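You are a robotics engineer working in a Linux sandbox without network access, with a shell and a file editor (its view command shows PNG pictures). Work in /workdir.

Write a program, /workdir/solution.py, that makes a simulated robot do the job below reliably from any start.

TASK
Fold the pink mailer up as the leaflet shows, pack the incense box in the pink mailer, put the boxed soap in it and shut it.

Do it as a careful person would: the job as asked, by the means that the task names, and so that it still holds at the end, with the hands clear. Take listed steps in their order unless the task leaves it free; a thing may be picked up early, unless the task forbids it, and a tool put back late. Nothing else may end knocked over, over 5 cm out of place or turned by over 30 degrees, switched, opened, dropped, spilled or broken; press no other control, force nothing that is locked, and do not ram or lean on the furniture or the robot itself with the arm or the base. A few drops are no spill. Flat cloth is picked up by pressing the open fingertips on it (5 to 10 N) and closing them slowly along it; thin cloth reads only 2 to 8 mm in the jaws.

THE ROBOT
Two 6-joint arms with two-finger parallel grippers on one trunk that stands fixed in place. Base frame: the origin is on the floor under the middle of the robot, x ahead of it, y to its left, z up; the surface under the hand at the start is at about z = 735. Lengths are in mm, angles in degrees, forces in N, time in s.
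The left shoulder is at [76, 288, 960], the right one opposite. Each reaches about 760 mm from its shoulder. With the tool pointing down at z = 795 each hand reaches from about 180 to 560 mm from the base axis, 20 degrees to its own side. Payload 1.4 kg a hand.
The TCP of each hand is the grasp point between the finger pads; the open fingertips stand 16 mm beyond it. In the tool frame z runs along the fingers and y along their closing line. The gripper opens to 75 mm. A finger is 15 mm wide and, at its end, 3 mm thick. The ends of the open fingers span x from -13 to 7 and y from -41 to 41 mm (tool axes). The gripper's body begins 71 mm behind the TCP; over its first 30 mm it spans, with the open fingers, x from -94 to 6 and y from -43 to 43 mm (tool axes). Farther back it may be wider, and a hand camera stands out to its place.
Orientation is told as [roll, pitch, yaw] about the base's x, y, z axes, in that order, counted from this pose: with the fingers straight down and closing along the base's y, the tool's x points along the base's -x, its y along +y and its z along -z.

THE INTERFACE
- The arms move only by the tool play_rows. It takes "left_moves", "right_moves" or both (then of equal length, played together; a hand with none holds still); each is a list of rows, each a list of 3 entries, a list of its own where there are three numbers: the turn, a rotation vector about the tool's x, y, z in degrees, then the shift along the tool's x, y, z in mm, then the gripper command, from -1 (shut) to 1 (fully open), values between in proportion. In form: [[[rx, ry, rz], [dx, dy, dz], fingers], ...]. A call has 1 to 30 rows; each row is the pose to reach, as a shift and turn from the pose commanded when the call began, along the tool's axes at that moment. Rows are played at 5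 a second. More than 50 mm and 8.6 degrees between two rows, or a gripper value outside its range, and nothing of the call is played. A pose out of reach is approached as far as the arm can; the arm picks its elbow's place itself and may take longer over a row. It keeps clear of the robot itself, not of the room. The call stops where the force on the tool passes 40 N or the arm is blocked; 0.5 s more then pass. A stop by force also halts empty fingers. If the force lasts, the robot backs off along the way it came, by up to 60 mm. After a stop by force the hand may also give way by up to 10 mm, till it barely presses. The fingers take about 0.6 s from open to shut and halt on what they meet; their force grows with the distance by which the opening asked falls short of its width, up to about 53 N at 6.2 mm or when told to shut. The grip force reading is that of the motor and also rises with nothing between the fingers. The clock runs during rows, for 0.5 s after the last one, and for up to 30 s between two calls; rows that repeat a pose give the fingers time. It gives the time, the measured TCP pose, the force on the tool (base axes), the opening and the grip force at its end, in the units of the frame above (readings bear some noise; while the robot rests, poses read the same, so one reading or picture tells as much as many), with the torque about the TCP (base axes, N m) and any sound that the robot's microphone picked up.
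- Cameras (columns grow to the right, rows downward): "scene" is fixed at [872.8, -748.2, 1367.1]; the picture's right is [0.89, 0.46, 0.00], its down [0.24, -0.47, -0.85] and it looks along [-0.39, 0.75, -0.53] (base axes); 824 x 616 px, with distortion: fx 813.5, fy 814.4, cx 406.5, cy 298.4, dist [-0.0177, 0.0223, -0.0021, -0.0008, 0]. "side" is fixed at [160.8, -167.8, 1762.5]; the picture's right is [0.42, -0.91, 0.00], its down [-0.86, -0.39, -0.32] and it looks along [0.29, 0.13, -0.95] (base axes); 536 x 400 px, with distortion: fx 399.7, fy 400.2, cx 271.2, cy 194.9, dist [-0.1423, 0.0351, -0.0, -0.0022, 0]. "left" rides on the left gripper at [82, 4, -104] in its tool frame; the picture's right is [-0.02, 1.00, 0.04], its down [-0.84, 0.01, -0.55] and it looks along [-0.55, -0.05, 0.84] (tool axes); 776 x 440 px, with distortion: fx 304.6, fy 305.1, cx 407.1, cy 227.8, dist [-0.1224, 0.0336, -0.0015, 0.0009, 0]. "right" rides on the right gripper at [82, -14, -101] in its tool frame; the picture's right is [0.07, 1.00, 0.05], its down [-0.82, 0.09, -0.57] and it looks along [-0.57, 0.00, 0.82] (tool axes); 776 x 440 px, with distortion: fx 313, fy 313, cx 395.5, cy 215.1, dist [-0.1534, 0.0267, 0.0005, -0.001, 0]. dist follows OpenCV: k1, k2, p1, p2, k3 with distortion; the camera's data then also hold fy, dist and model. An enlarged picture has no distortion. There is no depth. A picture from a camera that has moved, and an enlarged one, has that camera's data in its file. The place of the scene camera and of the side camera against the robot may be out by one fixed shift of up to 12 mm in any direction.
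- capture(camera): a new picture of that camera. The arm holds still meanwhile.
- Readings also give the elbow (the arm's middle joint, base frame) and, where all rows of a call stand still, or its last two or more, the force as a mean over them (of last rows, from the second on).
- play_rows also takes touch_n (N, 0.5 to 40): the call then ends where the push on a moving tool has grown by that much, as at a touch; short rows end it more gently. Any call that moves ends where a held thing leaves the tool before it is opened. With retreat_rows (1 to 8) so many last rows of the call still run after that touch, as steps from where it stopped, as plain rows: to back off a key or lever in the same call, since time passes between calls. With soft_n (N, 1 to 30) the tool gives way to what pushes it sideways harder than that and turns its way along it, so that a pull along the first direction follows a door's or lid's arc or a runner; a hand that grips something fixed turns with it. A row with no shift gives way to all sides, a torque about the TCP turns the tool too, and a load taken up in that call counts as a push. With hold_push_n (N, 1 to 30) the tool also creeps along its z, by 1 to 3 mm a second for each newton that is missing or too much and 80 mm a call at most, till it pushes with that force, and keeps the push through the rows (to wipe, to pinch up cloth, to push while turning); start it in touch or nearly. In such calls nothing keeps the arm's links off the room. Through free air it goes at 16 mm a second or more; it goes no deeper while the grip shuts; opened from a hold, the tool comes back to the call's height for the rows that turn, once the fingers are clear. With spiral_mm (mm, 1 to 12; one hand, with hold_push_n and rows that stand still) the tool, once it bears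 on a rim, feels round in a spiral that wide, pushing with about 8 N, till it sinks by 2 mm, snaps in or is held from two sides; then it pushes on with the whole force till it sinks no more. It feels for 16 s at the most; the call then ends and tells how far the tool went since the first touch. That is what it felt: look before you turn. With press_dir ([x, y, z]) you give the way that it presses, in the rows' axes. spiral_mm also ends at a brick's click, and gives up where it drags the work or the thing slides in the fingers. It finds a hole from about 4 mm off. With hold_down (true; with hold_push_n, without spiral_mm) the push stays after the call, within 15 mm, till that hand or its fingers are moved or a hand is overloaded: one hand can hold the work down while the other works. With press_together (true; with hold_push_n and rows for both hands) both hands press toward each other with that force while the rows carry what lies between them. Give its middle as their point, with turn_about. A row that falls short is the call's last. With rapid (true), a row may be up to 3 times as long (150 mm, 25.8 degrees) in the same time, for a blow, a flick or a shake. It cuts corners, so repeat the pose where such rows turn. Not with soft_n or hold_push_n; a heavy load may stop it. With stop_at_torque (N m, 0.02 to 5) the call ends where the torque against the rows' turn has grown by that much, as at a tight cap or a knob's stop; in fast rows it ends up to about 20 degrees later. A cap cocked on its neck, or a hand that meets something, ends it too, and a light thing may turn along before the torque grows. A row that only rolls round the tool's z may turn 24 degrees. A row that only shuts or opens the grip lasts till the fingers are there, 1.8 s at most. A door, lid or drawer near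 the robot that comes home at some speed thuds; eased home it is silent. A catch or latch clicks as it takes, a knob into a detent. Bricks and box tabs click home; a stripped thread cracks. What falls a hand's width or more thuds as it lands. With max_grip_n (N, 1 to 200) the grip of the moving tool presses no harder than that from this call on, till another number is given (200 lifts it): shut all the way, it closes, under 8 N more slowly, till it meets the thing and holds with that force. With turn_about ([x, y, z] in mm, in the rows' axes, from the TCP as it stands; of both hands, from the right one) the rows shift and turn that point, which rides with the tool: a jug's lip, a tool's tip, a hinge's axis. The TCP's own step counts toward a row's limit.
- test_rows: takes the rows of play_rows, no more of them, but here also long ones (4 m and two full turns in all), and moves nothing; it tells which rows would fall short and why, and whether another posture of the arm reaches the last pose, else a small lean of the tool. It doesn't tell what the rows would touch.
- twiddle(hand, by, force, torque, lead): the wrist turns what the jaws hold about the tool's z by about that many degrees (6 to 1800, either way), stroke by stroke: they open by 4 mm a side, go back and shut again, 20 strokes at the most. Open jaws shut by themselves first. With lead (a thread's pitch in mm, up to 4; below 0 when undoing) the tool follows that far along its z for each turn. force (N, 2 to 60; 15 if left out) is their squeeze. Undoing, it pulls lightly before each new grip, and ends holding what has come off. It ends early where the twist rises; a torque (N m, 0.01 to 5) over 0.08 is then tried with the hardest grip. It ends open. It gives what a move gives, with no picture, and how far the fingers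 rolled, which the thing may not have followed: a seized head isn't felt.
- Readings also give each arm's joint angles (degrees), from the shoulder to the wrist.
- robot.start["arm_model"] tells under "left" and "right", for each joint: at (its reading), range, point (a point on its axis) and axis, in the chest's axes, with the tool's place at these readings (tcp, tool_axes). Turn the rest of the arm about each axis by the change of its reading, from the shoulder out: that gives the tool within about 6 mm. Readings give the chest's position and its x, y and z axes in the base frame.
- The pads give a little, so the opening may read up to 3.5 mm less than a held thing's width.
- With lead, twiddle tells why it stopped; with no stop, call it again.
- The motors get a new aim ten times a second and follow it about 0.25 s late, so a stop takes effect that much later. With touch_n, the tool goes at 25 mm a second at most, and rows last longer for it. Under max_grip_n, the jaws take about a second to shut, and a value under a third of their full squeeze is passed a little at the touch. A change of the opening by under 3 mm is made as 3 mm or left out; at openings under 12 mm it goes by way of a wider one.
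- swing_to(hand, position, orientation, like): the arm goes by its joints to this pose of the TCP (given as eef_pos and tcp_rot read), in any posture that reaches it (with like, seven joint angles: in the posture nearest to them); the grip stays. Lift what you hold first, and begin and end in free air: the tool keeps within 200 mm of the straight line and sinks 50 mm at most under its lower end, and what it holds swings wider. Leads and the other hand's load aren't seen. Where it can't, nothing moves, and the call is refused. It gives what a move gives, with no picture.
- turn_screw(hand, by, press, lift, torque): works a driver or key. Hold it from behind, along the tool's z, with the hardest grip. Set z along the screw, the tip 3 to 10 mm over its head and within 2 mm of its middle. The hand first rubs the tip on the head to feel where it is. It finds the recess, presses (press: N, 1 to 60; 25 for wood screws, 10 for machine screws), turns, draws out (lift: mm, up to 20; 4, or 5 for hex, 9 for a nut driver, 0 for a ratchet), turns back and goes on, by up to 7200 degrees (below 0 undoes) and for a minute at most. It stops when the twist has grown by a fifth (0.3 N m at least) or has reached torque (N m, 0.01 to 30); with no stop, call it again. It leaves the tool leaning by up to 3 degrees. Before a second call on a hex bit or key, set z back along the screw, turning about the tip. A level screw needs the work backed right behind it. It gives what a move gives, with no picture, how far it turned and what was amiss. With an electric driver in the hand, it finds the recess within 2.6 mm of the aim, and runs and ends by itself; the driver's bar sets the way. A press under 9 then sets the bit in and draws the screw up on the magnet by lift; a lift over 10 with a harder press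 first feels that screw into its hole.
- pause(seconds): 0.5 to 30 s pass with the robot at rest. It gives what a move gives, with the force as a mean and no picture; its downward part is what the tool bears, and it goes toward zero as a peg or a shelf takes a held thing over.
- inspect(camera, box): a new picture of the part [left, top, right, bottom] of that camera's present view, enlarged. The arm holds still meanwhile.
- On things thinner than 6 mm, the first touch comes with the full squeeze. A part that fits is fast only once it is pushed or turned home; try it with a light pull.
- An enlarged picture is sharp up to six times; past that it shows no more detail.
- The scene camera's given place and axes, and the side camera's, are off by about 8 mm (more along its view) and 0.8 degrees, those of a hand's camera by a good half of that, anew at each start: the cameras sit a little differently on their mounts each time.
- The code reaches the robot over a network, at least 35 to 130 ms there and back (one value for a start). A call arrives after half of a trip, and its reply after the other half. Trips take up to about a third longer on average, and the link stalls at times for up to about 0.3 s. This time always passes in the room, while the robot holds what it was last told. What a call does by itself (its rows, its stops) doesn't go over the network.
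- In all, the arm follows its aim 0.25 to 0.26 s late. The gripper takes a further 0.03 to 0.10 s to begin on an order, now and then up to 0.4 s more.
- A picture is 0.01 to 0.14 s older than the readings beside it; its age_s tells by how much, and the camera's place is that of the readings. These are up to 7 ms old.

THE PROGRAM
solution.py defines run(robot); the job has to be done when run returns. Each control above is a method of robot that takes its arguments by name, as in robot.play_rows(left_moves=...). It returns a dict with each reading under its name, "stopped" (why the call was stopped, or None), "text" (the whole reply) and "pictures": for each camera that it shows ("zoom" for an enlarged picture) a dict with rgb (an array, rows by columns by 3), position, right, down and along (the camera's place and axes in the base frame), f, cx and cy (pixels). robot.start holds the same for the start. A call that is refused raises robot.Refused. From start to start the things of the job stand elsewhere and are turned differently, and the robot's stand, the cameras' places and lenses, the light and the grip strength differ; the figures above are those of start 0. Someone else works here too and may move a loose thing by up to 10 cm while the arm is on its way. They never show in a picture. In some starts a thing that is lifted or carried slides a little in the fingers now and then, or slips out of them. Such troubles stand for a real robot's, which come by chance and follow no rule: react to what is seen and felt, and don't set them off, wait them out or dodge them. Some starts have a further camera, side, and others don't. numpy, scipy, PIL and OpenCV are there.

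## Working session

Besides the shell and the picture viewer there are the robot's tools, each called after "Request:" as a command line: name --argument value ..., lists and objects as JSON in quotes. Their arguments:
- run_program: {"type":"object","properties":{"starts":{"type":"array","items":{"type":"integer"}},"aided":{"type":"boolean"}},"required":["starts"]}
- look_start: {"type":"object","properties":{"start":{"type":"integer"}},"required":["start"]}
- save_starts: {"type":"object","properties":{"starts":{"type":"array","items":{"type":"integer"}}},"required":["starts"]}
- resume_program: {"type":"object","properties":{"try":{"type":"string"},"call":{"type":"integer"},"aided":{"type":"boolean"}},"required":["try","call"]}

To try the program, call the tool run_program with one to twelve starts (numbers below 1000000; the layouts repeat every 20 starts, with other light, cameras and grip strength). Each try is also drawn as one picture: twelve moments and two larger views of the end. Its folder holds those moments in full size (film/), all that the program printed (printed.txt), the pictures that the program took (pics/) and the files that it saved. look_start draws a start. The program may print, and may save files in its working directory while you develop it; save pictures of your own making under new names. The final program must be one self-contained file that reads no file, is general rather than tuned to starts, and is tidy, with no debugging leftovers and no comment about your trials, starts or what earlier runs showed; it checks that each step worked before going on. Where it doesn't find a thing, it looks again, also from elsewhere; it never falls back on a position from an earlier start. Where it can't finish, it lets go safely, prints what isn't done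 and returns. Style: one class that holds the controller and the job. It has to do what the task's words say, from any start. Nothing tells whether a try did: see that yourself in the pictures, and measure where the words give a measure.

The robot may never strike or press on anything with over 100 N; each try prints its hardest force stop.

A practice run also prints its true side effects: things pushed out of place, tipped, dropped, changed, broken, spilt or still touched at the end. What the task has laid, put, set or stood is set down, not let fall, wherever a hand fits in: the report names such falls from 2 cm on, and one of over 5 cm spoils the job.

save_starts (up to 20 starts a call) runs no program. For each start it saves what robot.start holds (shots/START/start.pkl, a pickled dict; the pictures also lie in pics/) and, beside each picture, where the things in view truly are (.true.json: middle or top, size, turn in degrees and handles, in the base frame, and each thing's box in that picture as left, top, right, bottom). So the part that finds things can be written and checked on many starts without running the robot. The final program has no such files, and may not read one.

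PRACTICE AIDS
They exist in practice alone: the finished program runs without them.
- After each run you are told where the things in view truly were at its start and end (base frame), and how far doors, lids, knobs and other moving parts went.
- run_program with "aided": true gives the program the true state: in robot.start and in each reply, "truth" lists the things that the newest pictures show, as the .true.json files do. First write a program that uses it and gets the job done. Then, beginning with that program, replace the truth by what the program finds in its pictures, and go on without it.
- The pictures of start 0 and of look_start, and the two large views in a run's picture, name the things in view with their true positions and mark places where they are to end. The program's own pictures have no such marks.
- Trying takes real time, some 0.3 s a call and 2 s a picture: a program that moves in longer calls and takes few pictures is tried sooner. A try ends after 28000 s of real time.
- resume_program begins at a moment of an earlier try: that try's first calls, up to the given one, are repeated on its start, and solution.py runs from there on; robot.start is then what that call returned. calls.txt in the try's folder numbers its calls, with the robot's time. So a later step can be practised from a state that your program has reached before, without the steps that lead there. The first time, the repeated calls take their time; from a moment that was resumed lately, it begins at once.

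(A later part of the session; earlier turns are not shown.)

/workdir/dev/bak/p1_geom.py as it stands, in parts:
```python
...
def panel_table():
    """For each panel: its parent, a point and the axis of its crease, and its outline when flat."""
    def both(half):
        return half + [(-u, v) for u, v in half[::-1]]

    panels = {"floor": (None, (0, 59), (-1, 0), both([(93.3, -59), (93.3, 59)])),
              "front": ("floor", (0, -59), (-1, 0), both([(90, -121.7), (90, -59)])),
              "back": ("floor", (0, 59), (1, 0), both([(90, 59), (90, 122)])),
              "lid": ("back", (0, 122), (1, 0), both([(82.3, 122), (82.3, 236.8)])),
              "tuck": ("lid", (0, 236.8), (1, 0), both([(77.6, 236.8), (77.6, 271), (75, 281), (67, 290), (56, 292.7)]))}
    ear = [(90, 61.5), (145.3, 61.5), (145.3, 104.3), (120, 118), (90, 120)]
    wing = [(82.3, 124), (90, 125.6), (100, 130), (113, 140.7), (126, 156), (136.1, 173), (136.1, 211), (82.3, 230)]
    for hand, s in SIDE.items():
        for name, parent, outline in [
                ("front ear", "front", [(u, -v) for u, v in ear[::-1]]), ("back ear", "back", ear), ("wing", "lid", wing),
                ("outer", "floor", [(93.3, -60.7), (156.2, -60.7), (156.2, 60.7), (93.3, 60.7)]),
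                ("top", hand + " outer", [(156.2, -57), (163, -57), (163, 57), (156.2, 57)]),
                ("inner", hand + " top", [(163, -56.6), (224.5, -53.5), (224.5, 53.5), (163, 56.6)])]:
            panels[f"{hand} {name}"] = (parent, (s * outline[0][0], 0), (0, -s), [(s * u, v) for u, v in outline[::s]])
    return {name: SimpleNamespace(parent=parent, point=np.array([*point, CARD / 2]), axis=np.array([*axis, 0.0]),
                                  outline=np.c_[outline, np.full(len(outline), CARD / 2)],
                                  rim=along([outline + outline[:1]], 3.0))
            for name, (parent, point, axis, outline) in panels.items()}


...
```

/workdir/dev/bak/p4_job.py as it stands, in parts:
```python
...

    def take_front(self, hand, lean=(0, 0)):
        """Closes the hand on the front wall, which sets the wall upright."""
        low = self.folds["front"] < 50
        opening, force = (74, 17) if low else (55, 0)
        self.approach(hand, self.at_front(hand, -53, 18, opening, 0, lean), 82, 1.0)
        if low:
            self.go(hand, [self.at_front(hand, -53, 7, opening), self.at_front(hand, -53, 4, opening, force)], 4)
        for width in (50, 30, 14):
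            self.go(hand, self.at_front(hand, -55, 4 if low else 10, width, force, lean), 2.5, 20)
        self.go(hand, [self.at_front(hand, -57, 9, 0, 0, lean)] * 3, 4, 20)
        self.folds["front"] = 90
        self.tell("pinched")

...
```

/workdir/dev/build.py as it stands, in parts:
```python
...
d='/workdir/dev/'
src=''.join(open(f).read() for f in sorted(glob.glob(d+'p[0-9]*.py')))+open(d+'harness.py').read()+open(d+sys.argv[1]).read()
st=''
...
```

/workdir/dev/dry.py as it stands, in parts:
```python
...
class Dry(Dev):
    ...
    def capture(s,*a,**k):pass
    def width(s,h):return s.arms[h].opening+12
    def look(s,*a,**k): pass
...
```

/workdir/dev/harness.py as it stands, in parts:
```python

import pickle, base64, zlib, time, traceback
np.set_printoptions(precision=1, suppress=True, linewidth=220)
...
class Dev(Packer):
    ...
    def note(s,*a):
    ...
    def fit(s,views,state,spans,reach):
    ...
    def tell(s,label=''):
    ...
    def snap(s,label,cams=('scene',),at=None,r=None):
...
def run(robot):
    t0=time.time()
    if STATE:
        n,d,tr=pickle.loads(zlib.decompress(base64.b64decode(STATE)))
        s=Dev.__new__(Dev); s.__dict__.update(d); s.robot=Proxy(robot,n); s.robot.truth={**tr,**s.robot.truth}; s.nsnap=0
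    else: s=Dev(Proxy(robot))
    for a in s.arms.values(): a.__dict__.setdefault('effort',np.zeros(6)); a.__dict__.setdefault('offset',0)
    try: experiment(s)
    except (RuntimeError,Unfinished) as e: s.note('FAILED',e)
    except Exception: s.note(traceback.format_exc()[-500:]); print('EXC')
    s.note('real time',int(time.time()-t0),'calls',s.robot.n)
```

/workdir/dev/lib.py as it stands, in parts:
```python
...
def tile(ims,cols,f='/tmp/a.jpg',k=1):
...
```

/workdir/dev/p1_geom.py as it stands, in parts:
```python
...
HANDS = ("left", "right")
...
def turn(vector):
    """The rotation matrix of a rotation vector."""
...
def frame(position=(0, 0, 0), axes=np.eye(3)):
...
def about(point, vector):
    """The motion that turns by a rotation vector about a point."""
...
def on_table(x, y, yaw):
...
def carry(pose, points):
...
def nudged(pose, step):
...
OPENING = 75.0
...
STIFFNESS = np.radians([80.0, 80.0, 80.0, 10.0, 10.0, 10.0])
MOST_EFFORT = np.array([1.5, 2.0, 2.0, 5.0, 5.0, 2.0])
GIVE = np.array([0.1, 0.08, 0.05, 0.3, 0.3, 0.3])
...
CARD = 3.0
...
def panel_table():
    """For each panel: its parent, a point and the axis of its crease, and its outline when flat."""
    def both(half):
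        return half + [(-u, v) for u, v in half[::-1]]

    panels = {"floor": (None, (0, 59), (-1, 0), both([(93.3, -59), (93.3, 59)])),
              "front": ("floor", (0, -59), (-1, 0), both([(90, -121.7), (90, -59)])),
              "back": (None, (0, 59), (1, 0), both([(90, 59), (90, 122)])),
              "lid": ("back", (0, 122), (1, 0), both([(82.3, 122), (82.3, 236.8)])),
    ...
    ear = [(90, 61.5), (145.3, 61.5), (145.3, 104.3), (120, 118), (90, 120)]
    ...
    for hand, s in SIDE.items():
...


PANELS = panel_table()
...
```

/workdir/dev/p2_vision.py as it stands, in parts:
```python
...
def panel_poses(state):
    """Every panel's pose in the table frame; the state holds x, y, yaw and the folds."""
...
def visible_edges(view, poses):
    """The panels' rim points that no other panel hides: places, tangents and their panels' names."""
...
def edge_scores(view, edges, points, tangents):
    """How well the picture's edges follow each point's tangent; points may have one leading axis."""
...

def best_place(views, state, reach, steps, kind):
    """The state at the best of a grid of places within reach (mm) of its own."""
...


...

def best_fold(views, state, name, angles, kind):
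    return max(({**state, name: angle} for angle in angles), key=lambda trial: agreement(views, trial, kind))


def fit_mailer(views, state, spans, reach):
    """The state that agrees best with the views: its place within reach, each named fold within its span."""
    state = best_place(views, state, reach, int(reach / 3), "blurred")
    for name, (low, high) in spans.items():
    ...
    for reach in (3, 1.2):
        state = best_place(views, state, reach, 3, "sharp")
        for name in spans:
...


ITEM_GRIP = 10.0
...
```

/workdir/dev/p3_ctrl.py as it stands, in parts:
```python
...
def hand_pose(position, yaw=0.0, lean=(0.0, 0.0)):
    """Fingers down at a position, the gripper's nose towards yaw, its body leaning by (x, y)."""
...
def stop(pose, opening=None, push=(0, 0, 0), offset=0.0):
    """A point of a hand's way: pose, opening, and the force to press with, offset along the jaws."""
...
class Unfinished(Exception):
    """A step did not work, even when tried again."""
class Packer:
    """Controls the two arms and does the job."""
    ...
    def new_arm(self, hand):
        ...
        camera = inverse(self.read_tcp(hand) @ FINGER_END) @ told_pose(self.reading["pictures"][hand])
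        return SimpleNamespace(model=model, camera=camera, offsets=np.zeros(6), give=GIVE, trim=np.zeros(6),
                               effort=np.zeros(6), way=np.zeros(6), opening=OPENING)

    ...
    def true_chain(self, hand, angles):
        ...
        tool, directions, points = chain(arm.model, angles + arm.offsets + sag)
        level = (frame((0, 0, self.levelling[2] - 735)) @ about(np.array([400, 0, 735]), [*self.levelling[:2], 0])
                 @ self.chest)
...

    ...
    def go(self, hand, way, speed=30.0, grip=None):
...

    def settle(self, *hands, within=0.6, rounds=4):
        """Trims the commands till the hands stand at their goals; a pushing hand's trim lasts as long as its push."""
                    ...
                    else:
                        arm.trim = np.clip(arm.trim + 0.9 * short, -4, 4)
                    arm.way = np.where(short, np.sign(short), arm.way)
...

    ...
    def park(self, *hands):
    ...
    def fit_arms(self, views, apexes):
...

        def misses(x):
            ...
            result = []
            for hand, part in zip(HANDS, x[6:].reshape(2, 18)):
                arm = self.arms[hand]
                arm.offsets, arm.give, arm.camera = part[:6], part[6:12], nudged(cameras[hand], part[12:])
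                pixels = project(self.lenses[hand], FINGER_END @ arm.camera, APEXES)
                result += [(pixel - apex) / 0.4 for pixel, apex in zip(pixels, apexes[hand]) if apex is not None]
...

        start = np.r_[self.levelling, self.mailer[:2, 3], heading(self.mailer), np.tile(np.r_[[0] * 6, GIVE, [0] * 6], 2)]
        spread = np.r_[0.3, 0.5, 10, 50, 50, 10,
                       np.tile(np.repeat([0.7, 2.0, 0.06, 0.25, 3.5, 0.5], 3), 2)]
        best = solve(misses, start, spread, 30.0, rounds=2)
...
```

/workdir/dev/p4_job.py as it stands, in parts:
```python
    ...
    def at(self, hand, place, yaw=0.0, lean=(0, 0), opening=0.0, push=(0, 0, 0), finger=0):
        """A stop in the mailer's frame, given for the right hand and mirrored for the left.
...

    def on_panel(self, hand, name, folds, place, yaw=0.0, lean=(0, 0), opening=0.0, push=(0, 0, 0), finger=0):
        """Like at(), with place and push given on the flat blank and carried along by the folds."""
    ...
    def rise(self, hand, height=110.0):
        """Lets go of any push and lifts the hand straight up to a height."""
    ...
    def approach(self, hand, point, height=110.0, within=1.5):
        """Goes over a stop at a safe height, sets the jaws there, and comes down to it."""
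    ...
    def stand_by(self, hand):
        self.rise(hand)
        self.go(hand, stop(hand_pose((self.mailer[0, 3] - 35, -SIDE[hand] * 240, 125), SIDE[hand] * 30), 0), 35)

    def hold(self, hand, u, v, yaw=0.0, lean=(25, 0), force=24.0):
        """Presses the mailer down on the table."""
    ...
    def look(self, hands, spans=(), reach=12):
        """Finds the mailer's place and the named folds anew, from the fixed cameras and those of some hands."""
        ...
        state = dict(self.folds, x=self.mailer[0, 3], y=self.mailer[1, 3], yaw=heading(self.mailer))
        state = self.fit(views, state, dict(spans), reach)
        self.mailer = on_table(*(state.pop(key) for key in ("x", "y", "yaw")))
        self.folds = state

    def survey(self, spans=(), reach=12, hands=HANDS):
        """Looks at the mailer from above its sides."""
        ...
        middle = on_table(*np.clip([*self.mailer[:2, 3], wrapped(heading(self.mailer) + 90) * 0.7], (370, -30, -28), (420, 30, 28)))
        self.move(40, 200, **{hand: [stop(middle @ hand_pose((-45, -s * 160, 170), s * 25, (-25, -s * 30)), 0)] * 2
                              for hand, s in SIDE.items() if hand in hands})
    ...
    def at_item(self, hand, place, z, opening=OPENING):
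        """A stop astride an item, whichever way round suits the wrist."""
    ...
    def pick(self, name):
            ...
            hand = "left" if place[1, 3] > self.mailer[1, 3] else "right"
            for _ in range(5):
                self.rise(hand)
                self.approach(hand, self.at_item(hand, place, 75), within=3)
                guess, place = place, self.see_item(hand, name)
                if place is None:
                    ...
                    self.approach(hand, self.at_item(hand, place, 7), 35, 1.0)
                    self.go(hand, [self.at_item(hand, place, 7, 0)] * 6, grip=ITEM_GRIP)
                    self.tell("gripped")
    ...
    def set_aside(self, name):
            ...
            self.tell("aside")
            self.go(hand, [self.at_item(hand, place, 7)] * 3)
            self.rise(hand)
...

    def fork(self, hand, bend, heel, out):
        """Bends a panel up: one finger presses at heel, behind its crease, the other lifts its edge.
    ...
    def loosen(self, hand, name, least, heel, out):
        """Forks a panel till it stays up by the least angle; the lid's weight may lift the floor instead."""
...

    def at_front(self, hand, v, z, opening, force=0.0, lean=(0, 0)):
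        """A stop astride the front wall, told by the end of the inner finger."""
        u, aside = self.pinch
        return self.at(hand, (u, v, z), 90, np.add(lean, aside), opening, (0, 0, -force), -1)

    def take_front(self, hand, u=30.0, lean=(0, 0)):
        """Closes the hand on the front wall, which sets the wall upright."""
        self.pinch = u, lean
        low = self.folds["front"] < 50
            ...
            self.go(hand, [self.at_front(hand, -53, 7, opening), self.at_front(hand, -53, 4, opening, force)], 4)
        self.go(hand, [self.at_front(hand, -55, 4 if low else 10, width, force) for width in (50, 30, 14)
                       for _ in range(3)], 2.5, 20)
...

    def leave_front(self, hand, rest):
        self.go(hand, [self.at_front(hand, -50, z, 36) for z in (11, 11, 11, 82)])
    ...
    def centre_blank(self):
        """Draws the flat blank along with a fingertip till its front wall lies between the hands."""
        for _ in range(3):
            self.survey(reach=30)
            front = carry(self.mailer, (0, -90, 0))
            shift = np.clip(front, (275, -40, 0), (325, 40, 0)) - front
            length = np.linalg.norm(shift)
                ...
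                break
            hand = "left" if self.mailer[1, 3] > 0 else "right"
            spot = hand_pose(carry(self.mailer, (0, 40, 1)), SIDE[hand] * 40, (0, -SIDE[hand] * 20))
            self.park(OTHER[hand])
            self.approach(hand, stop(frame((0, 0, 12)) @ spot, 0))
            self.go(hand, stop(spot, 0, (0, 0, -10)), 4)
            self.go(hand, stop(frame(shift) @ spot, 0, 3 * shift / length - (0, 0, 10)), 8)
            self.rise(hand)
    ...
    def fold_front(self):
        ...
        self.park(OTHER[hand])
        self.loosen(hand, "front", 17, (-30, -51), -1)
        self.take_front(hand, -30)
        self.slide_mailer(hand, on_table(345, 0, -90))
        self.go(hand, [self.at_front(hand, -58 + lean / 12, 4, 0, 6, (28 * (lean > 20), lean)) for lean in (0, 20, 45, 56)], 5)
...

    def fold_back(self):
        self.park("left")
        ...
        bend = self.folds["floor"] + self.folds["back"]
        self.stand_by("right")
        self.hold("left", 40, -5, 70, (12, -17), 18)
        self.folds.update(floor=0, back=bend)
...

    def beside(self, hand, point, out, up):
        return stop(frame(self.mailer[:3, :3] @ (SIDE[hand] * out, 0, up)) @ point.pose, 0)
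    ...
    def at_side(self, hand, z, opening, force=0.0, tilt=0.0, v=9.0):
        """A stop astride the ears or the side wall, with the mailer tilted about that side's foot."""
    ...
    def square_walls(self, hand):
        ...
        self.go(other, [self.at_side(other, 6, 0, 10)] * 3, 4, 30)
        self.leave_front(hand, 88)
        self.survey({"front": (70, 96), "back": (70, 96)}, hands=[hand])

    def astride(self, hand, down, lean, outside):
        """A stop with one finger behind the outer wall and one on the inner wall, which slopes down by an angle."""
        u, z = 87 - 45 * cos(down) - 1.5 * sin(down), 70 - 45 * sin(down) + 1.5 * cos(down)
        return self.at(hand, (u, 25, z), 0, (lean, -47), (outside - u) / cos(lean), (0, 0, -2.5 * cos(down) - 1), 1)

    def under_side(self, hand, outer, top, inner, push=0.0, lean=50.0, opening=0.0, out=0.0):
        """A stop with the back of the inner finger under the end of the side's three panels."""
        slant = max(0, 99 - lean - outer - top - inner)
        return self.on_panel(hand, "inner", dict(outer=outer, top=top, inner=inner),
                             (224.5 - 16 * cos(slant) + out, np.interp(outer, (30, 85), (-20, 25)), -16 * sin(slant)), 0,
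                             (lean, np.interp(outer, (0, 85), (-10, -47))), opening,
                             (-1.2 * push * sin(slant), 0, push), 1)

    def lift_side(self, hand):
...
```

View /tmp/a.jpg

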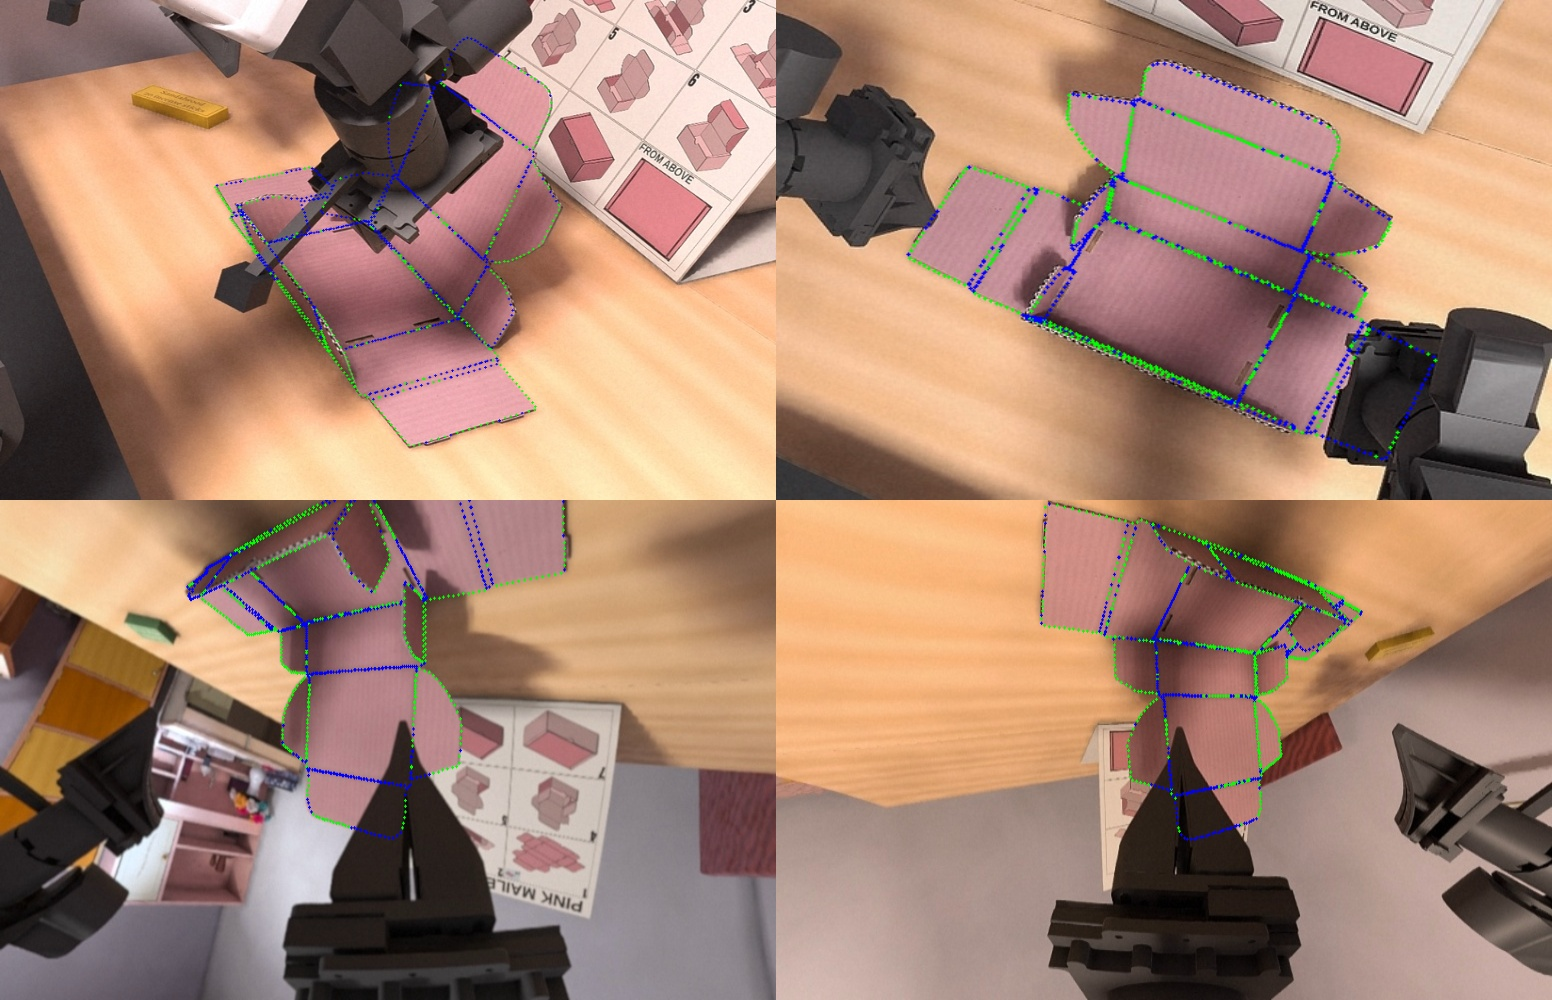

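```bash
cd /workdir/dev; python3 - <<'E'
def sub(s,a,b,n=1):
    assert a in s,a
    return s.replace(a,b) if n==0 else s.replace(a,b,n)
s=open('p2_vision.py').read()
a=s.index('def best_place(');b=s.index('def best_fold(')
s=s[:a]+'''def best_place(views, state, reach, step, kind):
    """The state at the best of a grid of places within reach of its own."""
    offsets = np.arange(-reach, reach + step / 2, step)
    shifts = np.array([(x, y, 0) for x in offsets for y in offsets])
    seen = [[part[::1 + int(reach / 25)] for part in visible_edges(view, panel_poses(state))] for view in views]
    best = (-np.inf, state)
    for yaw in offsets[np.abs(offsets) <= 50] / 2:
        motion = about(np.array([state["x"], state["y"], 0]), (0, 0, yaw))
        scores = sum(edge_scores(view, getattr(view, kind), carry(motion, points) + shifts[:, None],
                                 tangents @ motion[:3, :3].T).sum(1) for view, (points, tangents, _) in zip(views, seen))
        if scores.max() > best[0]:
            x, y, _ = shifts[scores.argmax()]
            best = (scores.max(), dict(state, x=state["x"] + x, y=state["y"] + y, yaw=state["yaw"] + yaw))
    return best[1]


def agreement(views, state, kind="sharp"):
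    """The edge scores of all that should be seen of the mailer."""
    poses = panel_poses(state)
    return np.concatenate([edge_scores(view, getattr(view, kind), *visible_edges(view, poses)[:2]) for view in views])


def fits(views, state):
    scores = agreement(views, state)
    return scores.sum() > 0.17 * np.count_nonzero(scores)


'''+s[b:]
s=sub(s,'agreement(views, trial, kind))','agreement(views, trial, kind).sum())')
s=sub(s,'best_place(views, state, reach, int(reach / 3), "blurred")','best_place(views, state, reach, 3 if reach < 50 else 5, "blurred")')
s=sub(s,'best_place(views, state, reach, 3, "sharp")','best_place(views, state, reach, reach / 3, "sharp")')
open('p2_vision.py','w').write(s)

s=open('p1_geom.py').read()
s=sub(s,'"back": (None, (0, 59)','"back": ("floor", (0, 59)')
s=sub(s,'MOST_EFFORT =','MOST_TRIM = np.array([0.5, 0.7, 0.8, 1.2, 1.0, 0.8])\nMOST_EFFORT =')
open('p1_geom.py','w').write(s)

s=open('p3_ctrl.py').read()
s=sub(s,'np.clip(arm.trim + 0.9 * short, -4, 4)','np.clip(arm.trim + 0.9 * short, -MOST_TRIM, MOST_TRIM)')
s=sub(s,'offsets=np.zeros(6), give=GIVE, trim=np.zeros(6),\n                               effort','offsets=np.zeros(6), give=GIVE, mount=np.zeros(3),\n                               trim=np.zeros(6), effort')
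s=sub(s,'frame((0, 0, self.levelling[2] - 735))','frame(arm.mount + (0, 0, self.levelling[2] - 735))')
s=sub(s,'x[6:].reshape(2, 18)','x[6:].reshape(2, 21)')
s=sub(s,'nudged(cameras[hand], part[12:])\n','nudged(cameras[hand], part[12:18])\n                arm.mount = part[18:] + (4.1 * arm.offsets[3], 0, 0)\n')
s=sub(s,'GIVE, [0] * 6], 2)','GIVE, [0] * 9], 2)')
s=sub(s,'np.tile(np.repeat([0.7, 2.0, 0.06, 0.25, 3.5, 0.5], 3), 2)','np.tile(np.repeat([0.5, 2.5, 0.06, 0.25, 4.5, 0.5, 3.0], 3), 2)')
s=sub(s,'''    def settle(self''','''    def jaws(self, hand, opening, grip=200):
        """Works the jaws where the hand stands, and waits till they have stopped."""
        arm, before = self.arms[hand], np.inf
        for _ in range(12):
            self.go(hand, [stop(arm.goal, opening, arm.push, arm.offset)] * 2, grip=grip)
            if min(abs(self.width(hand) - before), abs(self.width(hand) - opening)) < 0.4:
                break
            before = self.width(hand)

    def settle(self''')
open('p3_ctrl.py','w').write(s)

s=open('p4_job.py').read()
s=sub(s,'''        state = self.fit(views, state, dict(spans), reach)
        self.mailer = on_table(*(state.pop(key) for key in ("x", "y", "yaw")))
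        self.folds = state
''','''        found = [self.fit(views, state, dict(spans), reach)]
        if not fits(views, found[0]):
            found.append(self.fit(views, state, dict(spans), 120))
        self.folds = max(found, key=lambda trial: agreement(views, trial).sum())
        self.mailer = on_table(*(self.folds.pop(key) for key in ("x", "y", "yaw")))
''')
s=sub(s,'hand_pose((-45, -s * 160, 170), s * 25, (-25, -s * 30))','hand_pose((-60, -s * 160, 170), s * 25, (-10, -s * 30))')
s=sub(s,'''                self.approach(hand, self.at_item(hand, place, 75), within=3)
''','''                self.approach(hand, stop(self.at_item(hand, place, 70).pose @ frame(axes=turn((0, 15, 0))), OPENING), within=3)
''')
s=sub(s,'self.go(hand, [self.at_item(hand, place, 7, 0)] * 6, grip=ITEM_GRIP)','self.jaws(hand, 0, ITEM_GRIP)')
s=sub(s,'self.go(hand, [self.at_item(hand, place, 7)] * 3)','self.jaws(hand, OPENING)')
a=s.index('    def fork(');b=s.index('    def at_front(')
s=s[:a]+'''    def fork_front(self, hand):
        """Bends the front wall up: one finger presses behind its crease, the other lifts its edge.

        The flat wall is held by the fingertip's very end, so the first stroke is short.
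        """
        def tip(z, lean, force=0.0, width=None):
            point = self.at(hand, (-25, -51, z), 90, (0, lean), width or OPENING, (0, 0.2 * force if width else 0, -force), -1)
            point.opening -= 14 if width else 0
            return point

        flat = self.folds["front"] < 3
        self.go(hand, tip(13, -4.5))
        self.settle(hand, within=1.0)
        self.go(hand, [tip(4, -4.5), tip(1, -4.5, 24)], 4)
        self.go(hand, tip(1, -4.5, 24, OPENING - 5), 4, 15 if flat else 12)
        self.jaws(hand, OPENING - 19, None)
        width, angle = self.width(hand), 24 if flat else 41
        self.tell("squeezed")
        self.go(hand, [tip(1, 0, 24, width), tip(1, 20, 22, width)], 3)
        self.tell("half")
        self.go(hand, tip(1, angle, 22 if flat else 15, width), 3, 15 if flat else 9)
        self.tell("forked")
        self.robot.pause(seconds=3)
        self.go(hand, [tip(1, angle, 13)] * 3 + [tip(40, 22), tip(110, 0)])

    def loosen_front(self, hand):
        """Forks the front wall till it stays up far enough to be pinched."""
        for _ in range(10):
            self.rise(hand)
            self.go(hand, self.at(hand, (-25, -51, 110), 90, opening=OPENING), grip=200)
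            self.look([hand], {"front": (0, 60)})
            if self.folds["front"] > 20:
                return
            try:
                self.fork_front(hand)
            except Interrupted:
                self.jaws(hand, OPENING)
        raise Unfinished("the front wall could not be lifted")

'''+s[b:]
a=s.index('        self.go(hand, [self.at_front(hand, -55, 4 if low');b=s.index('    def leave_front')
s=s[:a]+'''        for _ in range(20):
            if self.width(hand) < 14:
                break
            point = self.at_front(hand, -54, 4 if low else 10, self.width(hand) - 10, force)
            point.opening -= 4
            self.go(hand, point, 2.5, 20)
            self.tell("closing")
        self.go(hand, self.at_front(hand, -56, 8, 8), 4)
        self.jaws(hand, 0, 20)
        self.tell("pinched")
        if not 1 < self.width(hand) < 5 or abs(self.lag(hand)[2]) > 6:
            raise Unfinished("the front wall could not be pinched")
        self.folds["front"] = 90

'''+s[b:]
s=sub(s,'''        for _ in range(3):
            self.survey(reach=30)''','''        for _ in range(5):
            self.survey(reach=30)''')
s=sub(s,'''            hand = "left" if self.mailer[1, 3] > 0 else "right"
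''','''            hand = "left" if self.mailer[1, 3] > 0 else "right"
            shift *= min(1.25 * length + 12, 130) / length
''')
s=sub(s,'3 * shift / length - (0, 0, 10)','3 * shift / np.linalg.norm(shift) - (0, 0, 10)')
s=sub(s,'''            self.rise(hand)
            self.mailer = frame(shift) @ self.mailer''','''            self.tell("dragged")
            self.rise(hand)
            self.mailer = frame(0.7 * shift) @ self.mailer''')
s=sub(s,'(275, -40, 0), (325, 40, 0)','(280, -40, 0), (320, 40, 0)')
s=sub(s,'''        self.loosen(hand, "front", 17, (-30, -51), -1)
        self.take_front(hand, -30)
''','''        self.loosen_front(hand)
        self.take_front(hand)
''')
s=sub(s,'''        u, aside = self.pinch
        return self.at(hand, (u, v, z), 90, np.add(lean, aside),''','''        return self.at(hand, (30, v, z), 90, np.add(lean, self.pinch),''')
s=sub(s,'def take_front(self, hand, u=30.0, lean=(0, 0)):','def take_front(self, hand, lean=(0, 0)):');s=sub(s,'self.pinch = u, lean','self.pinch = lean')
a=s.index('    def fold_back(');b=s.index('    def beside(')
s=s[:a]+'''    def under_lid(self, angle, push=0.0, out=0.0):
        """A stop of the right hand under the root of the tuck flap, with the back wall at an angle."""
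        depth, gap = (np.interp(angle, (5, 30, 90, 140), span) for span in ((12, 18, 28, 35), (16, 18, 7, 5)))
        lean = np.interp(angle, (60, 140), (55, 40)), np.interp(angle, (30, 100), (-8, 14))
        point = self.on_panel("right", "tuck", {"back": angle, "lid": 9 * push}, (77.6 - depth + out, 256, -gap),
                              np.interp(angle, (60, 140), (20, 80)), lean, 0, (-0.5 * push * (angle < 80), 0, push))
        point.pose[2, 3] = max(point.pose[2, 3], 6)
        return point

    def raise_back(self, begin, end):
        for a in np.linspace(begin, end, 6)[1:]:
            self.go("right", self.under_lid(a, min(1.1, (a - begin) / 20)), 10)
            self.tell("a%d" % a)
        self.robot.pause(seconds=4)
        self.go("right", [self.under_lid(a) for a in np.linspace(end, 0.42 * end, 6)[1:]], 15)
        self.folds["back"] = 0.56 * end

    def fold_back(self):
        """The left hand tips the blank up by its front wall, so that the right one gets under the lid."""
        self.stand_by("right")
        self.take_front("left", (25, 0))
        self.approach("right", self.under_lid(0, out=35), within=2)
        self.go("left", self.at_front("left", -59, 9, 0, 2, (0, -33)), 4)
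        self.snap("tipped")
        self.go("right", self.under_lid(0), 6)
        self.go("right", self.under_lid(7), 6)
        self.go("left", self.at_front("left", -57, 9, 0), 4)
        self.leave_front("left", 70)
        self.tell("resting")
        self.hold("left", 40, 0, 70, (12, -14), 18)
        self.snap("held")
        self.raise_back(7, 80)
        self.hold("left", 150, -15, 0, (35, 0))
        self.raise_back(33, 137)
        self.go("right", self.under_lid(57, out=110))
        self.survey({"back": (0, 100), "front": (50, 90), "lid": (-5, 20)}, 21)

'''+s[b:]
s=sub(s,'''        self.leave_front(hand, 88)
        self.survey({"front": (70, 96), "back": (70, 96)}, hands=[hand])
''','''        self.leave_front(hand, 88)
        self.survey({"front": (70, 96), "back": (70, 96), "lid": (-5, 20)}, hands=[hand])

    def straighten_lid(self, hand):
        """Pushes the lid back, so that the side walls pass in front of its wings."""
        def tip(lid, u=55.0, push=0.0):
            return self.on_panel(hand, "lid", dict(back=self.folds["back"], lid=lid), (u, 220, CARD + 3), 60, (45, -35), 0, (0, 0, -push))

        ahead = self.folds["lid"] + 12
        self.go(hand, [tip(ahead + 15, 120), tip(ahead)])
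        self.go(hand, tip(-6, push=0.6), 5)
        self.robot.pause(seconds=3)
        self.tell("straight")
        self.go(hand, [tip(ahead), tip(ahead + 15, 120)], 12)
        self.survey({"back": (70, 96), "lid": (-5, 20)}, hands=[hand])
''')
s=sub(s,'''        self.stand_by("right")
        self.lift_side("right")''','''        self.straighten_lid("right")
        self.stand_by("right")
        self.lift_side("right")''')
open('p4_job.py','w').write(s)
s=open('dry.py').read()
a=s.index('    def fork(');b=s.index('    def on_panel')
s=s[:a]+'''    def fork_front(s,h):
        Packer.fork_front(s,h);s.folds['front']=7 if s.folds['front']<3 else 25
    def lag(s,h): return np.zeros(3)
'''+s[b:]
s=sub(s,'return s.arms[h].opening+12','return max(2.6,s.arms[h].opening+(10 if 50<s.arms[h].opening<57 else 0)-(11 if insp.stack()[1].function=="take_front" else 0))')
s=sub(s,"a.__dict__.setdefault('effort',np.zeros(6))","a.__dict__.setdefault('effort',np.zeros(6));a.__dict__.setdefault('mount',np.zeros(3))")
open('dry.py','w').write(s)
s=open('harness.py').read()
s=sub(s,"a.__dict__.setdefault('offset',0)","a.__dict__.setdefault('mount',np.zeros(3))")
s=sub(s,"s.note(traceback.format_exc()[-500:])","s.note([(f.name,f.lineno) for f in traceback.extract_tb(sys.exc_info()[2])],repr(sys.exc_info()[1]))").replace("import pickle,","import sys, pickle,")
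open('harness.py','w').write(s)
E
cat > ed.py <<'E'
def experiment(s):
    for L in [(478,-154,17),(413,149,-179),(336,33,-122),(342,-26,-52)]:
        print('==',L);s.park(*HANDS)
        s.mailer=on_table(*L);s.folds=dict.fromkeys(PANELS,0.)
        s.fold_front()
    print('back');s.fold_back();s.mailer=on_table(415,0,-90);s.folds.update(back=90,lid=7);s.survey();s.go('left',s.at_side('left',6,0));s.straighten_lid('right')
E
cd ..; python3 dev/build.py ed.py 025 over; time sh dev/d.sh | grep -v "tuck . f"
```

```text
resume 025_start14 call 96
== (478, -154, 17)
centre_blank:997<fold_front:1003 :: shelf 7  @0/1
rise:794<centre_blank:999 :: shelf 20  @0/2
fork_front:923<loosen_front:937 :: shelf 48  @0/1
fork_front:923<loosen_front:937 :: shelf 41  @0/1
take_front:953<fold_front:1007 :: shelf 46  @1/2
take_front:959<fold_front:1007 :: shelf 46  @0/1 | 
take_front:959<fold_front:1007 :: shelf 40  @0/1 | 
take_front:961<fold_front:1007 :: shelf 41  @0/1 | 
jaws:639<take_front:962 :: shelf 42  @1/2 | 
jaws:639<take_front:962 :: shelf 42  @1/2 | 
slide_mailer:979<fold_front:1008 :: shelf 23  @2/8 | 
fold_front:1009<experiment:1473 :: table left 9 body @3/4
== (413, 149, -179)
approach:801<take_front:951 :: shelf 40  @0/1
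take_front:953<fold_front:1007 :: shelf 37  @1/2
take_front:959<fold_front:1007 :: shelf 40  @0/1 | 
take_front:959<fold_front:1007 :: shelf 39  @0/1 | 
take_front:961<fold_front:1007 :: shelf 41  @0/1 | 
jaws:639<take_front:962 :: shelf 43  @1/2 | 
jaws:639<take_front:962 :: shelf 43  @1/2 | 
slide_mailer:979<fold_front:1008 :: shelf 30  @1/8 | 
fold_front:1009<experiment:1473 :: table right 9 body @3/4
== (336, 33, -122)
take_front:953<fold_front:1007 :: shelf 41  @1/2
take_front:959<fold_front:1007 :: shelf 48  @0/1 | 
fold_front:1009<experiment:1473 :: table right 9 body @3/4
== (342, -26, -52)
approach:801<take_front:951 :: shelf 48  @0/1
take_front:953<fold_front:1007 :: shelf 40  @1/2
take_front:959<fold_front:1007 :: shelf 47  @0/1 | 
fold_front:1009<experiment:1473 :: table left 9 body @3/4
back
fold_back:1038<experiment:1474 :: shelf 11  @0/1
fold_back:1040<experiment:1474 :: shelf 11  @0/1 | 
fold_back:1041<experiment:1474 :: shelf 11  @0/1 | 
fold_back:1042<experiment:1474 :: shelf 28  @0/1 | 
experiment:1474 :: L~left wing 8 f+ @0/1
rise:794<survey:834 :: L~left wing 8 f+ @0/2
survey:836<straighten_lid:1142 :: L~left wing 8 f+ @0/2
dry: rows 1676 calls 301
real	0m19.392s
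user	0m19.476s
sys	0m0.073s
```

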